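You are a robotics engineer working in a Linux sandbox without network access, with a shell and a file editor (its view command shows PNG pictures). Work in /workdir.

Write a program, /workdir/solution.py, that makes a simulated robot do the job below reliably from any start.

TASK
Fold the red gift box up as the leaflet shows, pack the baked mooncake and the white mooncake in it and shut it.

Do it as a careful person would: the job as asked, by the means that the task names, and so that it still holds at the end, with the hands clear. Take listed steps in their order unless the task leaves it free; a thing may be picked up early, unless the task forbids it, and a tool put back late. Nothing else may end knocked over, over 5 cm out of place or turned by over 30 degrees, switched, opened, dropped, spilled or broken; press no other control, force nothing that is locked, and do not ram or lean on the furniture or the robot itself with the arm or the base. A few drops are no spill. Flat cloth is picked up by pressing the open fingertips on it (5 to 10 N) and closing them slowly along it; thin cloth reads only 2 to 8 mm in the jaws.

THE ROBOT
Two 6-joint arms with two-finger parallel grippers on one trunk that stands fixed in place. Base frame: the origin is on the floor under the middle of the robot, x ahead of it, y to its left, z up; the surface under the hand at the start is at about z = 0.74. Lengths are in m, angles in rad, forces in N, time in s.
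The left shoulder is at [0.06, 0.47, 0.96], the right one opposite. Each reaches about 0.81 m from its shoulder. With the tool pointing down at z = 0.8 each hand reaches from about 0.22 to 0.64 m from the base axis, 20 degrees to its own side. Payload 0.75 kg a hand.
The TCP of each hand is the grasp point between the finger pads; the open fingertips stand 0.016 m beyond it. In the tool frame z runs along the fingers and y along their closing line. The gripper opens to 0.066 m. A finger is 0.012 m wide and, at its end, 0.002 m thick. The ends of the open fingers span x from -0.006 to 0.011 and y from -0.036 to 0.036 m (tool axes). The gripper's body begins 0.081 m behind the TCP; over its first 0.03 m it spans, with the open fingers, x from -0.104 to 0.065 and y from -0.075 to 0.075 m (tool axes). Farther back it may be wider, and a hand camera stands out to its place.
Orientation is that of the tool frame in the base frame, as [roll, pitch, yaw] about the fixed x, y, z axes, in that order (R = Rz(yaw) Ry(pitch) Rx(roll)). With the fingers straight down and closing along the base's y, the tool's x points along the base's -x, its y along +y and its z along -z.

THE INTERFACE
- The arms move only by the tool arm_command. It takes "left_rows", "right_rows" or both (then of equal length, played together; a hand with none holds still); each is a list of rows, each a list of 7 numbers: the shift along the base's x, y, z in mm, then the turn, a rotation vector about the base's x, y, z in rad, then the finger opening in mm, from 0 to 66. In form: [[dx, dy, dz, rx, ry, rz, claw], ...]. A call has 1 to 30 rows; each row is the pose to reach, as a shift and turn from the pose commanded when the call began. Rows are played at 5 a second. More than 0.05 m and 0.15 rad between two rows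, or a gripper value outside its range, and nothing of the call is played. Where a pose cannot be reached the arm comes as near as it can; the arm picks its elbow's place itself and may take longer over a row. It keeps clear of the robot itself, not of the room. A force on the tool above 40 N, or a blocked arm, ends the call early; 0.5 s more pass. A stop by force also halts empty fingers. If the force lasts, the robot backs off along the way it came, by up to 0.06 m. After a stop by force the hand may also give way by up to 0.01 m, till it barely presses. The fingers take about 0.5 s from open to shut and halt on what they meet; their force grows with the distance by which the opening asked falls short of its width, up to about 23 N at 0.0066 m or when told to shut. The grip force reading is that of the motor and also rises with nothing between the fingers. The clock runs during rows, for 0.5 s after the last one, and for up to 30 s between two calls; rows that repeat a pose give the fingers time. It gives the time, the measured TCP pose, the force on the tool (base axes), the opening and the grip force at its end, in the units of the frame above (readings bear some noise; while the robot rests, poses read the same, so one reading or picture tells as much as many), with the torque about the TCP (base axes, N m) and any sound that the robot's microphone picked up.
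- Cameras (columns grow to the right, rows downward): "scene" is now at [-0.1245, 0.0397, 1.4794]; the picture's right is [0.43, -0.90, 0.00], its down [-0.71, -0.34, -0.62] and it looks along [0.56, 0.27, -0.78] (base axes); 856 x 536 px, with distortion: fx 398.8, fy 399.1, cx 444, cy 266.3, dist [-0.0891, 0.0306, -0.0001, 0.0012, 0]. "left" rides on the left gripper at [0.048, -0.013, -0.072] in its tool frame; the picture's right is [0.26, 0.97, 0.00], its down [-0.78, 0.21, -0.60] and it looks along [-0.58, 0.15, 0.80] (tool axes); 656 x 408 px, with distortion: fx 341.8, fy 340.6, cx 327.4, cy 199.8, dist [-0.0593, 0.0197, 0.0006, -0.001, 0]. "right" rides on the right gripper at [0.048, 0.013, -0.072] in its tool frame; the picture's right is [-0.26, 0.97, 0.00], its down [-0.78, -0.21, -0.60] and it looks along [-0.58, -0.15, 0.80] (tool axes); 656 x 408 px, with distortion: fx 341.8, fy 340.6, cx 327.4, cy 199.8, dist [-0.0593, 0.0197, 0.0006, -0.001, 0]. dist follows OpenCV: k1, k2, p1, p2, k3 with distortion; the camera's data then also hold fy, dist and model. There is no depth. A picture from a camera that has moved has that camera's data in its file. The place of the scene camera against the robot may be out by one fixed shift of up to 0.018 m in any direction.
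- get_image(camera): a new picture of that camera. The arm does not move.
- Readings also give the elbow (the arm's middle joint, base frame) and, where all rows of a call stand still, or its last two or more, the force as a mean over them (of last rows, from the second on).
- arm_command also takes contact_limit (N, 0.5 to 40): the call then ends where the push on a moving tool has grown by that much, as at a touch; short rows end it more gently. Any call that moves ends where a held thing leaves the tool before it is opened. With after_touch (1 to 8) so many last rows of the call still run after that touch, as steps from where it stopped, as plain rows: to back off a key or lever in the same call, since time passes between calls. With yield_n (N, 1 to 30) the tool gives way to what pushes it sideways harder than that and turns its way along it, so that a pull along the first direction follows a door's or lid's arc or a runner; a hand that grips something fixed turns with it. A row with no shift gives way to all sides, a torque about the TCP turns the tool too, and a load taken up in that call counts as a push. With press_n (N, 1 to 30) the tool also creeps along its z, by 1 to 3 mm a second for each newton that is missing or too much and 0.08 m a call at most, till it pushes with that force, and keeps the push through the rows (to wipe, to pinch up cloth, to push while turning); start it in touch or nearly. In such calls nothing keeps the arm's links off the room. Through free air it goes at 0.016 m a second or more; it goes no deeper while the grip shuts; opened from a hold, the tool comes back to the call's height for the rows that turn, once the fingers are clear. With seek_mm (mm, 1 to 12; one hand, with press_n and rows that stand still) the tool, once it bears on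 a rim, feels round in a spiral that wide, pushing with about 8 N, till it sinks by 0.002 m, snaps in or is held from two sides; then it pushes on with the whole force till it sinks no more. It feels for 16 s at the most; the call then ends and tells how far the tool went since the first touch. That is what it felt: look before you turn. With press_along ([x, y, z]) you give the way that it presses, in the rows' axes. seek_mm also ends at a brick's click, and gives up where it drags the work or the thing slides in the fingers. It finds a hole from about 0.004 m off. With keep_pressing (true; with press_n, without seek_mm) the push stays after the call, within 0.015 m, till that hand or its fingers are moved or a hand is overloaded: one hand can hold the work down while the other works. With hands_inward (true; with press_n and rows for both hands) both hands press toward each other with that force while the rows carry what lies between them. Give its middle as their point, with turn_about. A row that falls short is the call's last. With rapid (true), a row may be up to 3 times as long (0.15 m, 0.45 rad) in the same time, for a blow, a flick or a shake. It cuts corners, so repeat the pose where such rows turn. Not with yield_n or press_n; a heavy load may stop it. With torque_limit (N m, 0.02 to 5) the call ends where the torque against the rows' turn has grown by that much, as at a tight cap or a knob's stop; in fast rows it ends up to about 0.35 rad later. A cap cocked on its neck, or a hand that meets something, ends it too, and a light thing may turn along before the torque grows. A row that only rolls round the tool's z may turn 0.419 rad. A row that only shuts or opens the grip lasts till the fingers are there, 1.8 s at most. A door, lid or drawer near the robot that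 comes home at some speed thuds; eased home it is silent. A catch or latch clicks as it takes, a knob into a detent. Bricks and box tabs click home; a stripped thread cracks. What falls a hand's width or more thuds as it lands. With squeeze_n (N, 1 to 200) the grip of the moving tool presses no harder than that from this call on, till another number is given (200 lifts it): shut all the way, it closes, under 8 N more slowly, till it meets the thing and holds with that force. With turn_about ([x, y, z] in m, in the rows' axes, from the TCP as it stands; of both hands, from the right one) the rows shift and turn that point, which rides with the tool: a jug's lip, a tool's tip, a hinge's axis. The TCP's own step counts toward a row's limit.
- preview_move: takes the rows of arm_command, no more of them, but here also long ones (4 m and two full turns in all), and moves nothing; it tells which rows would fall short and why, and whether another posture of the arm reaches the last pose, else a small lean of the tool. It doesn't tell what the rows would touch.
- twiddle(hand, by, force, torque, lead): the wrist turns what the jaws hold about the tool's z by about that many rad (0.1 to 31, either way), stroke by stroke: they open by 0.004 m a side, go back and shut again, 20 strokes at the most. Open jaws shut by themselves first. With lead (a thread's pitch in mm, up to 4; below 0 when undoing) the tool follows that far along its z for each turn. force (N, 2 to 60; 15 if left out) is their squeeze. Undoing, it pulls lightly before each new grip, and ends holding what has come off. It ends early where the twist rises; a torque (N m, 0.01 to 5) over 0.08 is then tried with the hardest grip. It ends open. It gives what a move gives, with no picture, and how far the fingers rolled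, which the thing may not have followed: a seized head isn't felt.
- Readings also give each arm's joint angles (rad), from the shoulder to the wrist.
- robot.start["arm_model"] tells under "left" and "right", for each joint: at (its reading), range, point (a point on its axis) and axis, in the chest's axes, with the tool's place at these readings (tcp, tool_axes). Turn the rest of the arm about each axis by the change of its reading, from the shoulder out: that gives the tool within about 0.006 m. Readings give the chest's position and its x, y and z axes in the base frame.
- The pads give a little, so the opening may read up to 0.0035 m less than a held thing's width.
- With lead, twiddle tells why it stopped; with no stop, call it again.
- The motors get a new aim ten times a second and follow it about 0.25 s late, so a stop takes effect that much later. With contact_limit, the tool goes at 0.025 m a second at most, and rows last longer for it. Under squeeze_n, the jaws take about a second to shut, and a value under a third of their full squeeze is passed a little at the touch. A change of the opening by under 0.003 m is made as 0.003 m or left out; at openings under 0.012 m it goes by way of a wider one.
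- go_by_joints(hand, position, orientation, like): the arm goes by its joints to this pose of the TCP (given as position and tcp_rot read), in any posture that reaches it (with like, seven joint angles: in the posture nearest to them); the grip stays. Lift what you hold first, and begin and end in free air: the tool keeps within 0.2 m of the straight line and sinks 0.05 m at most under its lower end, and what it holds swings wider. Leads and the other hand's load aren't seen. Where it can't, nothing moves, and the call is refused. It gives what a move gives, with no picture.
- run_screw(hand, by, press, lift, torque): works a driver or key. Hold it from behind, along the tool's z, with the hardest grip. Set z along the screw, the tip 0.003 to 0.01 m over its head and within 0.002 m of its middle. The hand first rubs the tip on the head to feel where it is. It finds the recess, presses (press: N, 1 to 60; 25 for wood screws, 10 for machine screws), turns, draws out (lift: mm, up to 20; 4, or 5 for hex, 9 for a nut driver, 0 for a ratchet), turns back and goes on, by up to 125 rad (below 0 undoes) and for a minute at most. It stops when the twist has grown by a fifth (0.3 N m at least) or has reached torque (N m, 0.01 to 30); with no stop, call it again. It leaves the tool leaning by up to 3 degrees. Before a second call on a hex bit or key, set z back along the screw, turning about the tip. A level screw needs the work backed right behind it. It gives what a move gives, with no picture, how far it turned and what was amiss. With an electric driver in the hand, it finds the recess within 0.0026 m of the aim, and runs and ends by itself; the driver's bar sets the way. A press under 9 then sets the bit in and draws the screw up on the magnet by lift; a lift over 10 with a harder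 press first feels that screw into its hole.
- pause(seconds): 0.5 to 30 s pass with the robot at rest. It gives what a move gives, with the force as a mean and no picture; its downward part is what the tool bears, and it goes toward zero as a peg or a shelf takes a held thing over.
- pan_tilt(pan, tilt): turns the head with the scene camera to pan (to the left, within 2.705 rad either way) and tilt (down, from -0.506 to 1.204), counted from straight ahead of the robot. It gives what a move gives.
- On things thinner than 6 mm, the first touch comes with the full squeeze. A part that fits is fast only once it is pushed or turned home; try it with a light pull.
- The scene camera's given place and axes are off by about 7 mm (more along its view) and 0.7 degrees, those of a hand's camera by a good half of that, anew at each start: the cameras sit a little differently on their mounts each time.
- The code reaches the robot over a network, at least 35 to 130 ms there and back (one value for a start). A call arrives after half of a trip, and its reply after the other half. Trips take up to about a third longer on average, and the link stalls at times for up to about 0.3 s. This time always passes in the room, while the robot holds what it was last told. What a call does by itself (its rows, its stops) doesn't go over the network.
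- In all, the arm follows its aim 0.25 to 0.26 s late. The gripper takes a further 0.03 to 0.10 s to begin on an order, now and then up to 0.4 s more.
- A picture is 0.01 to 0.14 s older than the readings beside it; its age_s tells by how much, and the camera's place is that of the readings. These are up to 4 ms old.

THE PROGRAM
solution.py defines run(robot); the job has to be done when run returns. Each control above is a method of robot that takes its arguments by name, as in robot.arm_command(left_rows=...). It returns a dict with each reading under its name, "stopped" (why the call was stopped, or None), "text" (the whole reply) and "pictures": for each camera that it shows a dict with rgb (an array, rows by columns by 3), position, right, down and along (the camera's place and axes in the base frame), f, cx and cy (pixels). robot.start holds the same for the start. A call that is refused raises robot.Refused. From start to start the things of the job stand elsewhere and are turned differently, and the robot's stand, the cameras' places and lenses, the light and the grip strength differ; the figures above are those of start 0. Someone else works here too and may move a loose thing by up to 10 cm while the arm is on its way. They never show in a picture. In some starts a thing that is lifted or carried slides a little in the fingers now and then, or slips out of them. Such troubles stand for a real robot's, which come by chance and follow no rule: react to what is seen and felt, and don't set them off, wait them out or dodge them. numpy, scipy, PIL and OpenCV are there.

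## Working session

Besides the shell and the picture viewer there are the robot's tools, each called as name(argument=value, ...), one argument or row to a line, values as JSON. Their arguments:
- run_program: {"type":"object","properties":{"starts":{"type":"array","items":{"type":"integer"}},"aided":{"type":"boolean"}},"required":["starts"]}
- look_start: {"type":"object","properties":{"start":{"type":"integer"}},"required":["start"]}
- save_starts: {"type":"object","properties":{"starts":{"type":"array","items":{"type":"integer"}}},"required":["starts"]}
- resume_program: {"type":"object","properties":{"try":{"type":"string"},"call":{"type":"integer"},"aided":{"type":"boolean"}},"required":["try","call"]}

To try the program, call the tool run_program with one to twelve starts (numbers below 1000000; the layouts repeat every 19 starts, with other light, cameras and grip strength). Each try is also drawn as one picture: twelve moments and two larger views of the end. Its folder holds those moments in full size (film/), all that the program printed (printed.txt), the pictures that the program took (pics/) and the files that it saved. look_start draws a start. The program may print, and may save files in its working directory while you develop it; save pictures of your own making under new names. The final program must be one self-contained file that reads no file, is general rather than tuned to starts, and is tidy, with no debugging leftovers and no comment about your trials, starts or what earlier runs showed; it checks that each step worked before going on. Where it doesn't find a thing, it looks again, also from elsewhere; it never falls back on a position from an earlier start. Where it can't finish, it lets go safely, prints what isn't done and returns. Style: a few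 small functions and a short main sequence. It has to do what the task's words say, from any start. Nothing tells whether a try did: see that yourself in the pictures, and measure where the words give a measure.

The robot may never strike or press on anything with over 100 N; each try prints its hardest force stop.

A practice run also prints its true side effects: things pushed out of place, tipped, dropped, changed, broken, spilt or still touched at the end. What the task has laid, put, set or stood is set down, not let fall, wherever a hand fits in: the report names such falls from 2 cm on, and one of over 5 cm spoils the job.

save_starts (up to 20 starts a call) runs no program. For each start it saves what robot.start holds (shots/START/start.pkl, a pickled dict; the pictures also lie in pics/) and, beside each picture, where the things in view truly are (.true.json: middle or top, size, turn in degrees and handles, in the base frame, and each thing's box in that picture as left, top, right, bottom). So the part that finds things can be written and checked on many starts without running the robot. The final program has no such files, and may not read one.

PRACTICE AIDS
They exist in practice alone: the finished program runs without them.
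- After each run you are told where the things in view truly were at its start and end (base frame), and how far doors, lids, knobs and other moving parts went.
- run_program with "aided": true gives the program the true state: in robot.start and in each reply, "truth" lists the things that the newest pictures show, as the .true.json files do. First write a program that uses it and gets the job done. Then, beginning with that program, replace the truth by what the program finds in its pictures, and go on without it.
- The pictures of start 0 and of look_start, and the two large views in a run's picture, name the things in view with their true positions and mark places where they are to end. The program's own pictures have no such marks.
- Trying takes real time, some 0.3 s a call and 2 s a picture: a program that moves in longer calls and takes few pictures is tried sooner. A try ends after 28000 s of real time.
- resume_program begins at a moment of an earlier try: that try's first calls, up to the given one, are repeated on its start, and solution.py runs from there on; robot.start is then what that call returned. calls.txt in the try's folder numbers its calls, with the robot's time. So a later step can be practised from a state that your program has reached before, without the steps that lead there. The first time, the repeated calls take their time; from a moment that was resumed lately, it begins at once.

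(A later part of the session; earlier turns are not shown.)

```bash
cd /workdir/dev; sed -n 400,765p steps.py
```

```text
    """The pose and opening with one finger behind an ear at this angle and the other inside or outside its side."""
    axis, turn, up = hinge[:3, :3].T @ axis, rot(-Y, angle), np.sign(hinge[2, 1]) * Y
    faces = [(turn @ X * (40 if inside else 36), -turn @ Z, 0, finger),
             (-16 * X, Z, clear, -finger) if inside else (-X * np.interp(angle, (30, 100), (22, 34)), -Z, clear, -finger)]
    tips = [point + 10 * normal for point, normal, _, _ in faces]
    for _ in range(4):
        across = tips[0] - tips[1] - axis * ((tips[0] - tips[1]) @ axis)
        gap, across = min(np.linalg.norm(across), 66), unit(across) * finger
        R = np.array([np.cross(across, axis), across, axis]).T
        T = frame(R, np.mean(tips, 0) - R @ TIP)
        for tip, (point, normal, room, side) in zip(tips, faces):
            points = apply(T, (FINGER + Y * gap / 2) * (1, side, 1))
            tip += normal * (CARD / 2 + room - ((points[points @ up < 27] - point) @ normal).min())
    return hinge @ T, gap


def round_corner(world, name, how, start, end, inside):
    """The way of two fingers that turn an ear; they first tip its side out a little, and at last set it upright."""
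    side, path = PANELS[name][0], []
    now = world.angles[side]
    for angle in np.linspace(start - 15, end, int((end - start) / 9) + 3):
        tipped = np.interp(angle, (start - 15, start + 10), (now, min(now, 82))) if inside else np.interp(angle, (110, end), (now, 91))
        clear = np.interp(angle, (start - 15, start + (5 if inside else 60)), (6, 0))
        path.append(straddle(world.hinge(name, {side: tipped}), *how, angle, inside, clear))
    return path


def turn_ear(world, arm, name, how, end, inside):
    path = round_corner(world, name, how, world.angles[name], end, inside)
    (T, gap), rest, side = path[0], 0.56 * end, PANELS[name][0]
    world.travel(arm, raised(T, 45), gap)
    world.handled = [name]
    arm.go(T, pace=12)
    arm.follow(path, 6, squeeze_n=10)
    rep(world,arm,'   in')  #D
    world.robot.pause(seconds=2)
    world.expect(side, min(world.angles[side], 82) if inside else 90, 4)
    arm.follow(round_corner(world, name, how, rest - 5, end, inside)[::-1], 12, squeeze_n=200)
    arm.rise(45, 66)
    world.expect(name, rest, 6)
    world.loosen(2, 1)


def fold_ear(world, name):
    """Bend an ear in against a finger inside its side, then pinch it flat to the side, so that it stays turned in."""
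    x, y = np.sign(PANELS[name][1]) * (-1, 1)
    spots = [(40 * x, 20 * y), (40 * x, -20 * y), (0, -30 * y), (45 * x, 62 * y)]

    def plan():
        hinge, moves = world.hinge(name), []
        for arm, finger, turn, tilt in product(world.arms, (1, -1), (-50, 0, 50), (0, 10, 18, 26)):
            how = lean(bearing(SHOULDER[arm.side] - hinge[:3, 3]) + turn, tilt, 0)[:, 2], finger
            path = [straddle(hinge, *how, *stage, 0) for stage in EAR_STAGES]
            moves.append(Move(arm, path, 4 * (1 - abs(how[0] @ hinge[:3, 1])), how=how))
        return pair(world, moves, [name, PANELS[name][0]], holds(world, spots), [{name: 90}], 'fold the ' + name)

    for _ in range(4):
        move, holder = station(world, TWO_HANDS_Y, plan)
        arm = move.arm
        world.park(arm)
        hold(world, holder, 15)
        world.travel(arm, raised(move.path[0][0], 55), 66)
        world.check(arm)
        if world.angles[name] < 40:
            turn_ear(world, arm, name, move.how, 100, True)
            world.check(arm)
            print(name,'seen %.1f'%world.angles[name],tstr(arm.reply))  #D
        turn_ear(world, arm, name, move.how, 165, False)
        world.inspect(arm, name)
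        holder.arm.rise(40)
        print(name,'seen %.1f'%world.angles[name],tstr(arm.reply))  #D
        if world.angles[name] > 72:
            return
    raise Trouble(f'the {name} does not stay in')


def roll_over(world, how, upright, end):
    """The way of a fingertip that rolls the front wall up and over while the other finger comes down behind it."""
    slant, finger, along = how
    hinge, path = world.hinge('front'), []
    out, side = hinge[:3, 0], hinge[:3, 1]
    front, bent = world.angles['front'], world.angles['top'] + world.angles['inner']
    stages = [(a, bent, 3 * (a - front) / (upright - front)) for a in np.arange(front - 8, upright, 8)]
    stages += [(upright, b, min(3 + (b - bent) / 10, 5)) for b in np.linspace(bent, end, int((end - bent) / 11) + 2)]
    for front, bent, force in stages:
        top, total = np.interp(bent, (0, 105, 152, 180), (0, 92, 95, 58)), front + bent
        panel = world.box() @ fold({'front': front, 'top': top, 'inner': bent - top})['inner']
        tilt = np.interp(total, (60, 180, 250), (30, 15, 0))
        R = rot(side, tilt) @ rot(out, slant) @ lean(0, 0, bearing(finger * out))
        tip = apply(panel, (along, -109.6 - np.interp(total, (60, 150, 230), (44, 41, 38)), 0))
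        points = apply(inv(panel), tip + (FINGER - TIP) * (1, -finger, 1) @ R.T)
        tip -= panel[:3, 2] * points[abs(points[:, 1] + 134) < 25, 2].max()
        gap = (CARD / 2 + np.interp(total, (170, 210), (8, 0)) - (tip - hinge[:3, 3]) @ out) / np.cos(np.radians(tilt))
        gap = np.clip(gap, 45 if total < 180 else 0, 66)
        push = panel[:3, 2] * max(force, 0)
        push = push * (total < 235) - out * (push @ out) * (180 < total < 235)
        path.append((frame(R, tip - R @ (TIP - Y * finger * gap / 2)), gap, push))
    return path


def pinch_wall(world, arm, R):
    """Squeeze the foot of the inner wall out to the slots, rocking the hand to ease the tabs along and in."""
    def astride(gap, height, tilt=0):
        return fingertip(rot(world.box()[:3, 0], tilt) @ R, apply(world.box(), (0, gap / 2 - 53, height)))

    arm.follow([(astride(31, 5), 31, -10 * Z)] * 2 + [(astride(31, 9), 31)], 5, squeeze_n=8)
    print(' seat',fine(arm.reply))  #D
    arm.follow([(astride(max(gap + 5, 9), 9), gap) for gap in (24, 21, 18, 15, 12, 9, 6, 0, 0, 0)], 8, squeeze_n=200)
    print(' shut',arm.opening,fine(arm.reply))  #D
    for tilt in (6, -6, 4, -7):
        arm.follow([(astride(9, 9, tilt), 0)] * 2, 4)
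        print(' tilt',tilt,arm.opening,fine(arm.reply),arm.clicks)  #D
    arm.go(astride(9, 9, -3), 30, squeeze_n=200)
    arm.go(astride(9, 70), 30, pace=15)
    print(' open',fine(arm.reply))  #D
    top = fingertip(R, apply(world.box(), (0, -46, 54)))
    arm.go(raised(top, 10), 0)
    arm.settle()
    arm.follow([(top,), (top, 0, -24 * Z), (top, 0, -24 * Z)], 6)
    print(' press',fine(arm.reply),arm.clicks)  #D
    arm.rise(40)


def lock_front(world):
    """Roll the front wall over its ears and press it down until both its tabs click into the bottom."""
    wall, clicks = family(['front']), world.clicks()

    def plan():
        moves = [Move(arm, roll_over(world, (slant, finger, 0), 90, 180), abs(slant) / 100, how=(slant, finger, 0))
                 for arm, slant, finger in product(world.arms, range(-30, 31, 10), (1, -1))]
        return pair(world, moves, wall + ['fear+', 'fear-'], holds(world, [(0, 30), (0, 40), (0, 20)]),
                    [{'front': 90, 'top': 45}, {'front': 90, 'top': 90}], 'lock the front wall')

    for _ in range(4):
        move, holder = station(world, TWO_HANDS_Y, plan)
        arm, R = move.arm, move.path[-1][0][:3, :3]
        world.park(arm)
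        hold(world, holder, 15)
        world.handled = wall
        if world.angles['front'] < 75:
            world.travel(arm, frame(p=12 * world.hinge('front')[:3, 0] + 30 * Z) @ move.path[0][0], 66)
            world.check(arm)
            path = roll_over(world, move.how, 90, 150)
            arm.go(*path[0], pace=12)
            arm.follow(path, 6, squeeze_n=10)
            print(' rolled',fine(arm.reply))  #D
        else:
            world.travel(arm, fingertip(R, apply(world.box(), (0, -40, 70))), 40)
        pinch_wall(world, arm, R)
        holder.arm.rise(70)
        world.loosen(3, 1)
        world.locked = world.clicks() >= clicks + 2
        for name, angle in zip(wall + ['side+', 'side-', 'fear+', 'fear-'], (89.5, 85, 94, 91, 91, 89.6, 89.6)):
            world.expect(name, angle, 0 if world.locked else 3)
        if world.locked:
            world.handled = []
            return world.inspect(arm)
        world.inspect(arm, *wall)
    raise Trouble('the front wall does not lock')


def lid_angles(world, total):
    """The back wall's and the lid's angles when the lid is pushed to this angle to the table."""
    back = min(total - max(world.angles['lid'], 0), 89)
    return {'back': back, 'lid': total - back}


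def touching(world, name, angles, R, spot, finger=0, gap=0):
    """The pose with this fingertip at a spot of the lid or flap, and the finger just touching its outside."""
    panel, ends = world.panel(name, angles), np.array(PANELS[name][3])[:, 1]
    T = frame(R, apply(panel, (0, spot, 0)) - R @ (TIP + Y * finger * gap / 2))
    _, along, depth = apply(inv(panel), hull(T, gap)[len(BODY):]).T
    return frame(p=-panel[:3, 2] * depth[(ends.min() < along) & (along < ends.max() + 2)].max()) @ T, gap


def with_wall_hold(world, moves, what):
    """The left hand's best move at the lid, and a press on the front wall by the right one, leaning well away."""
    point, obstacles = apply(world.box(), (0, -47, 54.3)), world.obstacles(list(PANELS))
    holders = [Move(world.right, [(fingertip(world.box()[:3, :3] @ lean(-90, tilt, 0), point), 0)], (58 - tilt) / 20)
               for tilt in (58, 53, 48)]
    return best(world, moves, obstacles, what), best(world, holders, obstacles, 'hold the box')


def push_lid(world, move, holder):
    """Push the lid along the move's path; the holding hand pushes back, lest the box tip over toward it."""
    (T, gap, *_), behind = move.path[0], world.box()[:3, 1]
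    world.park(move.arm)
    hold(world, holder, 22)
    world.travel(move.arm, frame(p=40 * behind) @ T, gap)
    move.arm.go(frame(p=12 * behind) @ T, pace=15)
    move.arm.settle()
    world.handled = ['back', 'lid']
    move.arm.follow(move.path[:4], 8)
    holder.arm.go(push=5.5 * behind - 22 * Z, pace=4)
    rep(world,move.arm,' 4')  #D
    move.arm.follow(move.path[4:], 8)
    rep(world,move.arm,' in')  #D


def wing_grips(world):
    moves = []
    for arm, (s, wing), flip, tilt in product(world.arms, ((1, 'wing+'), (-1, 'wing-')), (0, 180), (0, 15, -15)):
        R = world.panel(wing)[:3, :3] @ rot(Z, tilt) @ rot(Y, -90 * s) @ rot(Z, 90 + flip)
        points = [apply(world.panel(wing, {'back': angle}), (103 * s, 153, CARD / 2)) for angle in range(0, 49, 8)]
        moves.append(Move(arm, [(frame(R, point - R @ TIP), 24) for point in points], abs(tilt) / 100))
    return pair(world, moves, family(['back']), holds(world, [(0, 15), (0, 5), (0, 25)]), [{'back': 48}], 'lift the lid')


def lift_lid(world):
    """Take the flat lid by a wing and lift it so far that a finger gets under it afterwards."""
    move, holder = station(world, LID_Y, lambda: wing_grips(world))
    arm, path = move.arm, [T for T, _ in move.path]
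    world.park(arm)
    hold(world, holder, 15)
    world.travel(arm, raised(path[0], 45), 24)
    world.handled = ['back']
    arm.go(path[0], pace=10)
    arm.follow([(path[0], 0)] * 3, 20, squeeze_n=8)
    arm.follow([(T,) for T in path[1:]], 8)
    print('   lifted',arm.opening,tstr(arm.reply))  #D
    arm.follow([(path[4],), (path[2],), (path[2], 24), (path[2],), (raised(path[2], 60),)], 12, squeeze_n=200)
    world.expect('back', 14, 6)
    return holder.arm


def lid_pushes(world):
    totals = np.linspace(world.angles['back'] + world.angles['lid'], 99, 16)
    moves = [Move(world.left, [touching(world, 'lid', lid_angles(world, total),
                                        world.box()[:3, :3] @ lean(azimuth, 49 - total / 7, azimuth + flip), 188) for total in totals],
                  abs(azimuth - 90) / 200) for azimuth, flip in product((70, 90, 110, 130), (90, -90))]
    return with_wall_hold(world, moves, 'raise the back wall')


def stand_back(world):
    """Push the lid at its far end until the back wall stands against its ears."""
    move, holder = station(world, LID_Y, lambda: lid_pushes(world))
    push_lid(world, move, holder)
    world.robot.pause(seconds=3)
    move.arm.follow(move.path[:4:-1], 15)
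    holder.arm.go(push=-10 * Z)
    move.arm.go(frame(p=55 * world.box()[:3, 1]) @ move.arm.aim, pace=15)
    world.expect('back', 42, 6)
    return holder.arm


def raise_back(world):
    for _ in range(6):
        if world.angles['back'] > 33:
            return
        arm = lift_lid(world) if slope(world, 'back', 145) < 8 else stand_back(world)
        arm.rise(70)
        world.expect('lid', 1, 4)
        world.loosen(3, 1)
        world.inspect(arm, 'back', 'lid')
        print('back seen',astr(world.angles),'|',tstr(arm.reply))  #D
    raise Trouble('the back wall does not stay up')


def astride_lid(world, how, total, reach=1.0):
    """One fingertip on the lid at this angle; once the lid is low enough, the other one backs the box from behind.
    With less reach the fingers lie closer together, near the lid's hinge."""
    slant, finger = how
    R = world.box()[:3, :3] @ rot(X, -np.interp(total, (148, 184), (41, 6.5))) @ rot(Y, slant) @ lean(0, 0, -90 * finger)
    spot = np.interp(total, (85, 138, 148, 184), (186, 156, 161, 166))
    return touching(world, 'lid', lid_angles(world, total), R, 107 + reach * (spot - 107), finger, 8 + 58 * reach)


def tuck_flap(world, move, helper, R, bend):
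    """Bend the flap in against the finger behind the box, and lead its edge down behind the front wall."""
    arm, behind, force, down = move.arm, world.box()[:3, 1], 6.0, -move.arm.push[2]

    def on_flap(back, total, flap):
        return touching(world, 'flap', {'back': back, 'lid': total - back, 'flap': flap}, R, 225)

    def both(*stages):
        why = arm.play([(*astride_lid(world, move.how, low), -down * Z - push * behind) for low, *_, push in stages],
                       [(*on_flap(*angles), push * behind) for _, *angles, push in stages])
        if why:
            raise Trouble(f'the arms stopped short: {why}')
        rep(world,helper,' %d %d %d %d %.0f'%tuple(stages[-1])); print('       l err',(inv(world.box())@arm.pose()-inv(world.box())@arm.aim)[:3,3],down)  #D

    flap = world.angles['flap']
    over = on_flap(90, AJAR - 2, flap - 32)[0]
    helper.follow([(helper.aim,), (frame(p=8 * Z - 45 * behind) @ helper.aim,), (frame(p=-35 * behind) @ over,), (over,)], 14)
    both(*np.linspace((AJAR, 90, AJAR - 2, flap - 26, 0), (AJAR + 1, 90, AJAR, 80, 3), 8))
    bent, lowered = (AJAR + 1, 84, AJAR + 3, bend), (160, 89, 158, bend - 4)
    both(*np.linspace((AJAR + 1, 90, AJAR, 80, 3), (*bent, force), 6))
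    for _ in range(4):
        miss = (helper.aim - helper.pose() - arm.aim + arm.pose())[:3, 3] @ behind
        if miss < 1.5:
            break
        force += min(miss, 4)
        both(*[(*bent, force)] * 2)
    both(*np.linspace((*bent, force), (*lowered, 0.7 * force), 8))
    for _ in range(3):
        miss = (arm.pose() - arm.aim)[2, 3]
        if miss < 1:
            break
        down += min(miss, 3)
        both(*[(*lowered, 0.7 * force)] * 2)
    both(*np.linspace((*lowered, 0.7 * force), (163, 89, 157, 70, 0), 4))
    helper.go(frame(p=30 * Z - 30 * behind) @ helper.aim, pace=15)


def lid_closers(world):
    """A lid that has been bent before is pushed at its hinge till the back wall is up, lest its wings catch on the ears."""
    start, bent = min(world.angles['back'] + world.angles['lid'], 135), world.angles['lid'] > 15
    upright = min(world.angles['lid'] + 92, AJAR - 2)
    stages = ([*np.linspace((start, 0), (upright, 0), 10), *np.linspace((upright, 0.1), (AJAR, 1), 8)] if bent
              else np.linspace((start, 1), (AJAR, 1), 16))
    pushes = [np.interp(total, (start, 140), (0, 1)) * (-2.5 * world.box()[:3, 1] - 6 * reach * Z) for total, reach in stages]
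    moves = [Move(world.left, [(*astride_lid(world, how, *stage), push) for stage, push in zip(stages, pushes)],
                  abs(how[0]) / 100, how=how) for how in product((0, -12, 12), (1, -1))]
    return with_wall_hold(world, moves, 'shut the lid')


def lower_lid(world):
    """Push the lid down; the other hand first holds the front wall, then tucks the flap in behind it."""
    move, holder = station(world, LID_Y, lambda: lid_closers(world))
    arm = move.arm
    push_lid(world, move, holder)
    for bend in (112, 118, 124):
        arm.insist(-Z, 12)
        tuck_flap(world, move, holder.arm, holder.path[0][0][:3, :3], bend)
        rep(world,arm,' alone')  #D
        arm.go(*astride_lid(world, move.how, 172), -7 * Z, pace=5)
        rep(world,arm,' 172')  #D
        if (arm.pose() - arm.aim)[2, 3] < 7:
            break
        arm.go(*move.path[-1], pace=5)
        world.expect('flap', 60, 5)
    else:
        raise Trouble('the flap does not go in behind the front wall')
    arm.follow([(*astride_lid(world, move.how, total), -4 * Z) for total in (176, 180.5)], 5)
    arm.insist(-Z, 10)
    rep(world,arm,' down')  #D
    arm.follow([(frame(p=up * Z + back * world.box()[:3, 1]) @ arm.aim, 66) for up, back in ((10, 10), (60, 20), (100, 40))], 10)
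    world.loosen(5, 2)
    world.park(arm)
    return holder.arm


def stays_shut(world, arm):
    """Whether the box looks shut. Till then the hands keep clear of a lid that has sprung open again."""
    def expect(*angles):
        for name, angle in zip(('back', 'lid', 'flap'), angles):
            world.expect(name, angle, 3)

    expect(46, 38, 60)
    world.robot.pause(seconds=6)
    for _ in world.tour(arm, (), 3):
        expect(88, 94, 84)
        if world.look(arm):
            return world.angles['back'] + world.angles['lid'] > 174
        expect(46, 38, 60)
    return False


def shut_lid(world):
    for _ in range(3):
        arm = lower_lid(world)
        if stays_shut(world, arm):
            print('shut',astr(world.angles),'|',fine(arm.reply,('back','lid','flap','wing+','wing-','bear+','bear-','front')))  #D
            return
        world.inspect(arm, 'back', 'lid', 'flap')
    raise Trouble('the lid does not stay shut')
```

```bash
cd /workdir/dev; cat vis.py find.py main.py
```

```text
# ---------------------------------------------------------------- pictures
PIVOT = np.array([0, 0, 100.0])            # near the fingertips, in a hand camera's frame


class View:
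    """A picture with its camera, and maps of what is red card and what is dark robot."""

    def __init__(self, picture):
        self.pose = frame(np.array([picture[k] for k in ('right', 'down', 'along')]).T,
                          np.array(picture['position']) * 1000)
        self.picture = picture  #D
        self.focal = np.array([picture['f'], picture.get('fy', picture['f'])])
        self.middle = np.array([picture['cx'], picture['cy']])
        self.dist = np.array(picture.get('dist', np.zeros(5)))
        self.rgb = cv2.GaussianBlur(np.float32(picture['rgb']), (0, 0), 0.8)
        self.log = np.log(self.rgb + 8)
        r, g, b = self.log.transpose(2, 0, 1)
        self.red = np.clip((r - g - np.maximum(g - b, 0) - 0.28) / 0.2, 0, 1)
        light = self.rgb.max(2)
        dark = (light < 0.5 * np.percentile(light, 97)) & (self.red < 0.3)
        self.dark = np.float32(cv2.morphologyEx(np.uint8(dark), cv2.MORPH_OPEN, np.ones((7, 7))))
        self.near_dark = cv2.dilate(self.dark, np.ones((7, 7)))

    def mask(self, points):
        """Take no notice of what lies within the outline of these points (base frame)."""
        outline = cv2.convexHull(np.int32(self.project(points)))
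        for image in (self.dark, self.near_dark):
            cv2.fillConvexPoly(image, outline, 1)

    def pixels(self, points):
        """Points in the camera's frame to pixels."""
        depth = np.maximum(points[..., 2], 5)
        x, y = np.clip(points[..., 0] / depth, -2, 2), np.clip(points[..., 1] / depth, -2, 2)
        k1, k2, p1, p2, _ = self.dist
        rr = x * x + y * y
        gain = 1 + k1 * rr + k2 * rr * rr
        return self.middle + self.focal * np.stack([x * gain + 2 * p1 * x * y + p2 * (rr + 2 * x * x),
                                                    y * gain + 2 * p2 * x * y + p1 * (rr + 2 * y * y)], -1)

    def project(self, points):
        """Points in the base frame to pixels."""
        return self.pixels(apply(inv(self.pose), points))

    def rays(self, pixels):
        K = np.array([[self.focal[0], 0, self.middle[0]], [0, self.focal[1], self.middle[1]], [0, 0, 1]])
        flat = cv2.undistortPoints(np.float64(pixels).reshape(-1, 1, 2), K, self.dist)[:, 0]
        return np.c_[flat, np.ones(len(flat))]

    def sample(self, image, pixels):
        return cv2.remap(image, np.float32(pixels), None, cv2.INTER_LINEAR, borderMode=cv2.BORDER_REPLICATE)

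    def holds(self, pixels, margin=3):
        return ((pixels > margin) & (pixels < np.array(self.red.shape[::-1]) - margin)).all(-1)

    def card_edges(self, pixels, normals, reach):
        """How strongly red card ends at each whole step along the normals, within the reach."""
        line = pixels[:, None] + np.arange(-reach - 4, reach + 5)[None, :, None] * normals[:, None]
        log, red, dark = (self.sample(image, line) for image in (self.log, self.red, self.dark))
        step = np.linalg.norm(log[:, 5:-3] - log[:, 3:-5], axis=2)
        return step * red[:, 2:-6] * (1 - np.maximum(dark[:, 8:], dark[:, 6:-2])) * self.holds(line[:, 4:-4])


def peaks(strength, floor):
    """For each row the offset of the best peak from the middle, near ones preferred, and whether there is one."""
    reach = strength.shape[1] // 2
    offsets = np.arange(-reach, reach + 1)
    a, b, c = strength[:, :-2], strength[:, 1:-1], strength[:, 2:]
    worth = np.where((b >= a) & (b > c) & (b > floor), np.minimum(b, 0.5), 0) * (1 - 0.7 * abs(offsets[1:-1]) / reach)
    rows, best = np.arange(len(b)), worth.argmax(1)
    a, b, c = a[rows, best], b[rows, best], c[rows, best]
    return offsets[best + 1] + 0.5 * (a - c) / np.minimum(a - 2 * b + c, -1e-6), worth[rows, best] > 0


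def image_edges(view, points, tangents, outward):
    """Pixels and outward image normals of edge points given in the camera's frame."""
    pixels = view.pixels(points)
    normals = (view.pixels(points + tangents) - pixels)[:, ::-1] * (1, -1)
    normals *= np.sign(((view.pixels(points + outward) - pixels) * normals).sum(1))[:, None]
    return pixels, normals / (np.linalg.norm(normals, axis=1)[:, None] + 1e-9)


def box_edges(view, box, angles, skip=(), masked=True):
    """The box's edges as they should appear; box is its frame in the camera's frame."""
    names, points, normals = visible_edges(inv(box)[:3, 3], angles)
    frames = {name: box @ T for name, T in fold(angles).items()}
    placed = carry(frames, names, points)
    pixels, across = image_edges(view, placed, carry(frames, names, points + np.cross(normals, Z)) - placed,
                                 carry(frames, names, points + normals) - placed)
    keep = view.holds(pixels) & (placed[:, 2] > 20) & ~np.isin(names, skip)
    if masked and keep.any():
        keep[keep] = view.sample(view.near_dark, pixels[keep, None])[:, 0] < 0.5
    return names[keep], points[keep], pixels[keep], across[keep]


def scan_hinge(view, box, angles, name, skip):
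    """The angle of this hinge that suits the picture best, whatever was expected."""
    def support(angle):
        _, _, pixels, normals = box_edges(view, box, {**angles, name: angle}, skip)
        strength = view.card_edges(pixels, normals, 3) * (1 - abs(np.arange(-3, 4)) / 8) if len(pixels) else np.zeros((0, 1))
        return (np.interp(strength.max(1), (0.03, 0.15), (-0.6, 0.6)).sum()) - min(abs(angle - angles[name]) / 8, 4)

    return max(np.arange(-56. if 'ear' in name else -4., 150, 2), key=support)


def fit_box(view, box, spread, angles, free, reaches, x, skip=()):
    """Move the box (a frame in the camera's frame) and its free hinges onto the picture's edges.

    spread is the covariance of its shift and turn about the fingertips, free the uncertainty of each
    free hinge. Gives that shift and turn, their covariance, the angles, and the share of edges found."""
    scale = scipy.linalg.block_diag(np.linalg.cholesky(spread), np.diag(list(free.values())))

    def state(x):
        x = scale @ x
        return nudge(PIVOT, x[:6]) @ box, {**angles, **{n: angles.get(n, 0) + d for n, d in zip(free, x[6:])}}

    def project(x):
        T, bends = state(x)
        return view.pixels(apply(T, carry(fold(bends), names, points)))

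    for reach in reaches:
        names, points, pixels, normals = box_edges(view, *state(x), skip)
        if len(names) < 10:
            return None
        offset, found = peaks(view.card_edges(pixels, normals, reach), 0.08)
        J = np.stack([((project(x + 0.01 * e) - pixels) * normals).sum(1) / 0.01 for e in np.eye(len(x))], 1)
        step, H = robust_step(J, offset, found, x, max(reach / 6, 0.6), 0.15)
        x += step
    good = found & (abs(offset - J @ step) < 1.5)
    spread = scale @ inv(H) @ scale.T
    return SimpleNamespace(step=(scale @ x)[:6], spread=spread[:6, :6], angles=state(x)[1],
                           doubt=dict(zip(free, np.sqrt(np.diag(spread)[6:]))),
                           support={n: np.where(found, 1, -2)[names == n].sum() for n in PANELS},
                           info=dict(pixels=pixels, res=offset - J @ step, found=found, names=names),  #D
                           count=good.sum(), share=good.mean(), box=state(x)[0])


def find_edges(view, box, spread, angles, doubt, unsure):
    """The best fit from several starts: first without the unsure hinges, which are then sought one by one."""
    wide = np.sqrt(np.trace(spread[:3, :3])) > 6 or any(d > 6 for n, d in doubt.items() if n not in unsure)
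    fit = None
    for seed in range(12):
        new = fit_box(view, box, spread, angles, doubt, (40, 40) * int(wide) + (24, 14, 8, 5, 3, 3),
                      np.random.default_rng(seed).normal(size=6 + len(doubt)) * (seed > 0), family(unsure))
        if new and (fit is None or new.count > fit.count):
            fit = new
        if fit and fit.share > 0.8 - 0.03 * seed:
            break
    if fit and unsure:
        angles = dict(fit.angles)
        for i, name in enumerate(unsure):
            angles[name] = scan_hinge(view, fit.box, angles, name, family(unsure[i + 1:]))
        start = np.r_[np.linalg.solve(np.linalg.cholesky(spread), fit.step), np.zeros(len(doubt))]
        fit = fit_box(view, box, spread, angles, {**doubt, **dict.fromkeys(unsure, 6)}, (8, 5, 3, 3), start)
    return fit


def finger_edges(gap):
    """Points, tangents and outward directions along the outline of both fingertips (tool frame)."""
    rows = []
    for side in (1, -1):
        a, b, a_up, b_up = (np.array([[8.75, 0.4, 16.85], [-1.3, 0, 15.95], [15, 13.55, -14], [-18.5, 4.6, -34]])
                            + Y * gap / 2) * (1, side, 1)
        for start, end, outward in ((a, a_up, X), (b, b_up, -X), (a, b, Z)):
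            rows += [(point, unit(end - start), outward) for point in np.linspace(start, end, 14)[2:-2]]
    return [np.array(column) for column in zip(*rows)]


def fit_fingers(view, tool, gap):
    """The tool's frame in the camera's frame, from the outline of the fingertips; None if they don't show."""
    points, tangents, outward = finger_edges(gap)
    sigma, x = np.array([4, 4, 5, 0.004, 0.004, 0.004]), np.zeros(6)

    def state(x):
        return nudge(np.zeros(3), x * sigma) @ tool

    for reach in (45, 45, 30, 15, 8, 4, 3):
        T = state(x)
        pixels, normals = image_edges(view, apply(T, points), tangents @ T[:3, :3].T, outward @ T[:3, :3].T)
        line = pixels[:, None] + np.arange(-reach - 4, reach + 5)[None, :, None] * normals[:, None]
        light, dark = view.sample(view.rgb.max(2), line), view.sample(view.dark, line)
        offset, found = peaks((light[:, 5:-3] - light[:, 3:-5]) / 200 * dark[:, :-8] * (1 - dark[:, 8:]), 0.08)
        J = np.stack([((view.pixels(apply(state(x + 0.01 * e), points)) - pixels) * normals).sum(1) / 0.01
                      for e in np.eye(6)], 1)
        step = robust_step(J, offset, found, x, max(reach / 5, 0.5))[0]
        x += step
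    return state(x) if (found & (abs(offset - J @ step) < 1)).mean() > 0.85 else None


def robust_step(J, offset, found, x, scale, worth=1.0):
    """A least-squares step that shrugs off false matches; x is in units of its own uncertainty."""
    step = np.zeros(len(x))
    for _ in range(8):
        weight = worth * found / (scale ** 2 + (offset - J @ step) ** 2)
        H = J.T @ (J * weight[:, None]) + np.eye(len(x))
        step = np.linalg.solve(H, J.T @ (weight * offset) - x)
    return step, H


def on_table(xs, ys):
    return np.stack(np.meshgrid(xs, ys, [TABLE], indexing='ij'), -1)[:, :, 0]


def redness(view, points):
    """For points in the base frame: 1 where red card shows, -1 where it does not, 0 where nothing can be told."""
    pixels = view.project(points)
    return (2 * view.sample(view.red, pixels) - 1) * (1 - view.sample(view.near_dark, pixels)) * view.holds(pixels)


def search_box(view, angles, yaws):
    """How well the box, folded like this, covers what is red where it does so best, and that place (x, y, yaw)."""
    ground, patch = on_table(np.arange(-100, 1000, 5), np.arange(-600, 850, 5)), on_table(*[np.arange(-280, 281, 5)] * 2)
    red, frames, found = np.float32(redness(view, ground)), fold(angles), []
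    for yaw in yaws:
        box = frame(spin(Z, yaw), Z * TABLE)
        eye = view.pose[:3, 3] - (420, 150, 0)
        shape = np.float32(hidden(apply(inv(box), patch.reshape(-1, 3)), apply(inv(box), eye), frames).reshape(patch.shape[:2]))
        match = cv2.matchTemplate(red, 2 * shape - cv2.dilate(shape, np.ones((7, 7))), cv2.TM_CCORR) / shape.sum()
        _, score, _, (column, row) = cv2.minMaxLoc(match)
        found.append((score, *ground[row + 56, column + 56, :2], yaw))
    print('search',['%.2f %d %d %.0f'%(a,b,c,np.degrees(d)) for a,b,c,d in (max(found),max(f for f in found if abs(wrapped(f[3]-max(found)[3]))>0.5))])  #D
    return max(found)


def misfit(view, box, angles):
    """The share of the picture that is red where this box (in the camera's frame) is not, or the other way round."""
    rows, columns = np.mgrid[6:view.red.shape[0]:8, 6:view.red.shape[1]:8].reshape(2, -1)
    rays, eye = view.rays(np.c_[columns, rows]) @ box[:3, :3], inv(box)[:3, 3]
    points = eye + rays * (eye[2] / np.maximum(-rays[:, 2:], 0.1))
    red, near = view.red[rows, columns], np.linalg.norm(points, axis=1) < 260
    return np.mean(np.where(hidden(points, eye, fold(angles)), red < 0.05, near & (red > 0.95)) & (view.near_dark[rows, columns] == 0))


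def roundness(view, centres):
    """How well the picture shows the outline of a cake that stands at each of these places, from -1 to 1."""
    out = np.array([rot(Z, angle) @ X for angle in range(0, 360, 12)])
    eye = view.pose[:3, 3]
    foot, top = (eye + (centres[:, None] + radius * out + height * Z - eye)
                 * ((eye[2] - TABLE) / (eye[2] - centres[:, 2] - height))[:, None, None] for radius, height in ((27.5, 1.5), (25.5, 28)))
    rim = np.where(((foot - top) * out).sum(2, keepdims=True) > 0, foot, top)
    across, along = (np.linalg.norm(view.sample(view.log, view.project(rim + step)) - view.sample(view.log, view.project(rim - step)), axis=2)
                     for step in (2 * out, 2 * np.cross(out, Z)))
    return ((across ** 2 - along ** 2) / (across ** 2 + along ** 2 + 0.04 ** 2) * view.holds(view.project(rim))).mean(1)


def search_cake(view, baked, around, reach, least=0.68):
    """Where the baked or the white cake stands, within this reach of a place; None if it does not show."""
    span = np.arange(-reach, reach + 1, 2.5)
    centres = around + on_table(span, span) - Z * TABLE
    likely = (centres[..., 0] > PLATFORM[0]) & (centres[..., 0] < 660)
    for spot in product((-11, 11), (-11, 11), (CAKE_HEIGHT,)):
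        pixels = view.project(centres + spot)
        r, _, b = np.moveaxis(view.sample(view.log, pixels), 2, 0)
        likely &= (view.sample(view.red, pixels) < 0.5) & (r - b > 0.5 if baked else (r - b < 0.4) & (view.sample(view.dark, pixels) < 0.5))
    centres = centres[likely]
    if not len(centres):
        return None
    scores = np.concatenate([roundness(view, centres[i:i + 9000]) for i in range(0, len(centres), 9000)])
    other=scores[np.linalg.norm(centres-centres[scores.argmax()],axis=1)>35]  #D
    span = np.arange(-4, 4.1, 0.5)
    centres = centres[scores.argmax()] + on_table(span, span).reshape(-1, 3) - Z * TABLE
    scores = roundness(view, centres)
    print('cake',baked,'%.2f %.2f'%(scores.max(),other.max(initial=0)))  #D
    return np.average(centres, 0, np.exp(scores * 15)) if scores.max() > least else None


def table_edge(view, ground):
    """A point of the table's edge, on a grid whose first axis leads from the floor onto the table; None if it does not show."""
    pixels = view.project(ground)
    blue, seen = view.sample(view.log[..., 2], pixels), view.holds(pixels)
    rise = (np.clip(blue[4:] - blue[:-4], -0.4, 0.4) * seen[4:] * seen[:-4]).mean(1)
    print('edge',ground[rise.argmax() + 2, 0],'%.2f'%rise.max(),'%.2f'%rise[abs(np.arange(len(rise))-rise.argmax())>8].max())  #D
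    return ground[rise.argmax() + 2, 0] if rise.max() > 0.12 else None


# ---------------------------------------------------------------- the job
def find_edge(world, heading, spots, ground):
    """Look for an edge of the table with the right hand, from over one of these spots."""
    for spot in spots:
        world.travel(world.right, frame(lean(0, 0, heading), (*spot, TABLE + 200)), 66)
        view = world.right.view()
        DEBUGPIC(view)  #D
        if (point := table_edge(view, ground)) is not None:
            return point
    raise Trouble("cannot make out the table's edge")


def get_bearings(world):
    """Find the box and the cakes, learn the arms' errors from the blank, and find the table's near right corner."""
    world.forget()
    for arm in world.arms:
        arm.bend_elbow()
        arm.anchor(REST[arm.side])
    world.survey(world.calibrate)
    world.calibrate(world.right)
    world.edge, _, _ = find_edge(world, 180, product((280, 320, 245), [-200]), on_table(np.arange(140, 400, 2), np.arange(-200, 60, 4)))
    _, right, _ = find_edge(world, 10, product([world.edge + 90], (-210, -290, -150)),
                            on_table(world.edge + np.arange(30, 130, 3), np.arange(-560, -170, 2)).swapaxes(0, 1))
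    world.alley = right + np.array(ALLEY)


def lay_out(world):
    clear_table(world, 15)
    slide(world, TWO_HANDS_Y)
    for arm in world.arms[::-1]:
        world.calibrate(arm)


def let_go(world):
    """Take both hands off whatever they touch, and up."""
    for arm in world.arms:
        arm.halted()
        arm.laden, arm.gap = False, arm.opening
        with suppress(Trouble, world.robot.Refused):
            arm.go(gap=min(arm.opening + 8, 66) if arm.opening > 1.5 else 0, squeeze_n=200)
        with suppress(Trouble, world.robot.Refused):
            arm.go(raised(arm.aim, max(TABLE + 170 - arm.aim[2, 3], 0)), pace=12)


def recover(world):
    """After a mishap: find everything anew, and measure the hinges that may have moved."""
    for arm in world.arms:
        world.park(arm)
        arm.anchor(arm.aim)
    world.survey(lambda arm: world.inspect(arm, *world.handled or ['bottom']))
    if world.angles['back'] < 25:
        clear_table(world, 35)


def attempt(world, step, *names):
    for world.mishaps in range(len(OTHER_PLACES)):
        try:
            if world.mishaps and step is not get_bearings:
                recover(world)
            return step(world, *names)
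        except (Trouble, world.robot.Refused) as trouble:
            print('TROUBLE',step.__name__,names,trouble,'|',tstr(world.left.reply))  #D
            let_go(world)
            reason = str(trouble)
    raise Trouble(reason)


STEPS = [(get_bearings,), (lay_out,), (lift_edge, 'top'), (crease, 'side+'), (crease, 'side-'),
         (fold_ear, 'fear+'), (fold_ear, 'bear+'), (fold_ear, 'fear-'), (fold_ear, 'bear-'), (crease, 'front'), (lock_front,),
         (lift_edge, 'wing+'), (lift_edge, 'wing-'), (lift_edge, 'flap'), (crease, 'wing+'), (crease, 'wing-'), (crease, 'flap'),
         (raise_back,), (pack_cake, 'baked'), (pack_cake, 'white'), (shut_lid,)]


def run(robot):
    world = World(robot)
    world, first = BEGIN(world)  #D
    for i, (step, *names) in enumerate(STEPS):
        if i < first: continue  #D
        if not MARK(world, i): break  #D
        try:
            attempt(world, step, *names)
        except Trouble as trouble:
            print(f'Not done ({trouble}):', ', '.join(' '.join([step.__name__, *names]) for step, *names in STEPS[i:]))
            return
    for arm in world.arms:
        world.park(arm)
```

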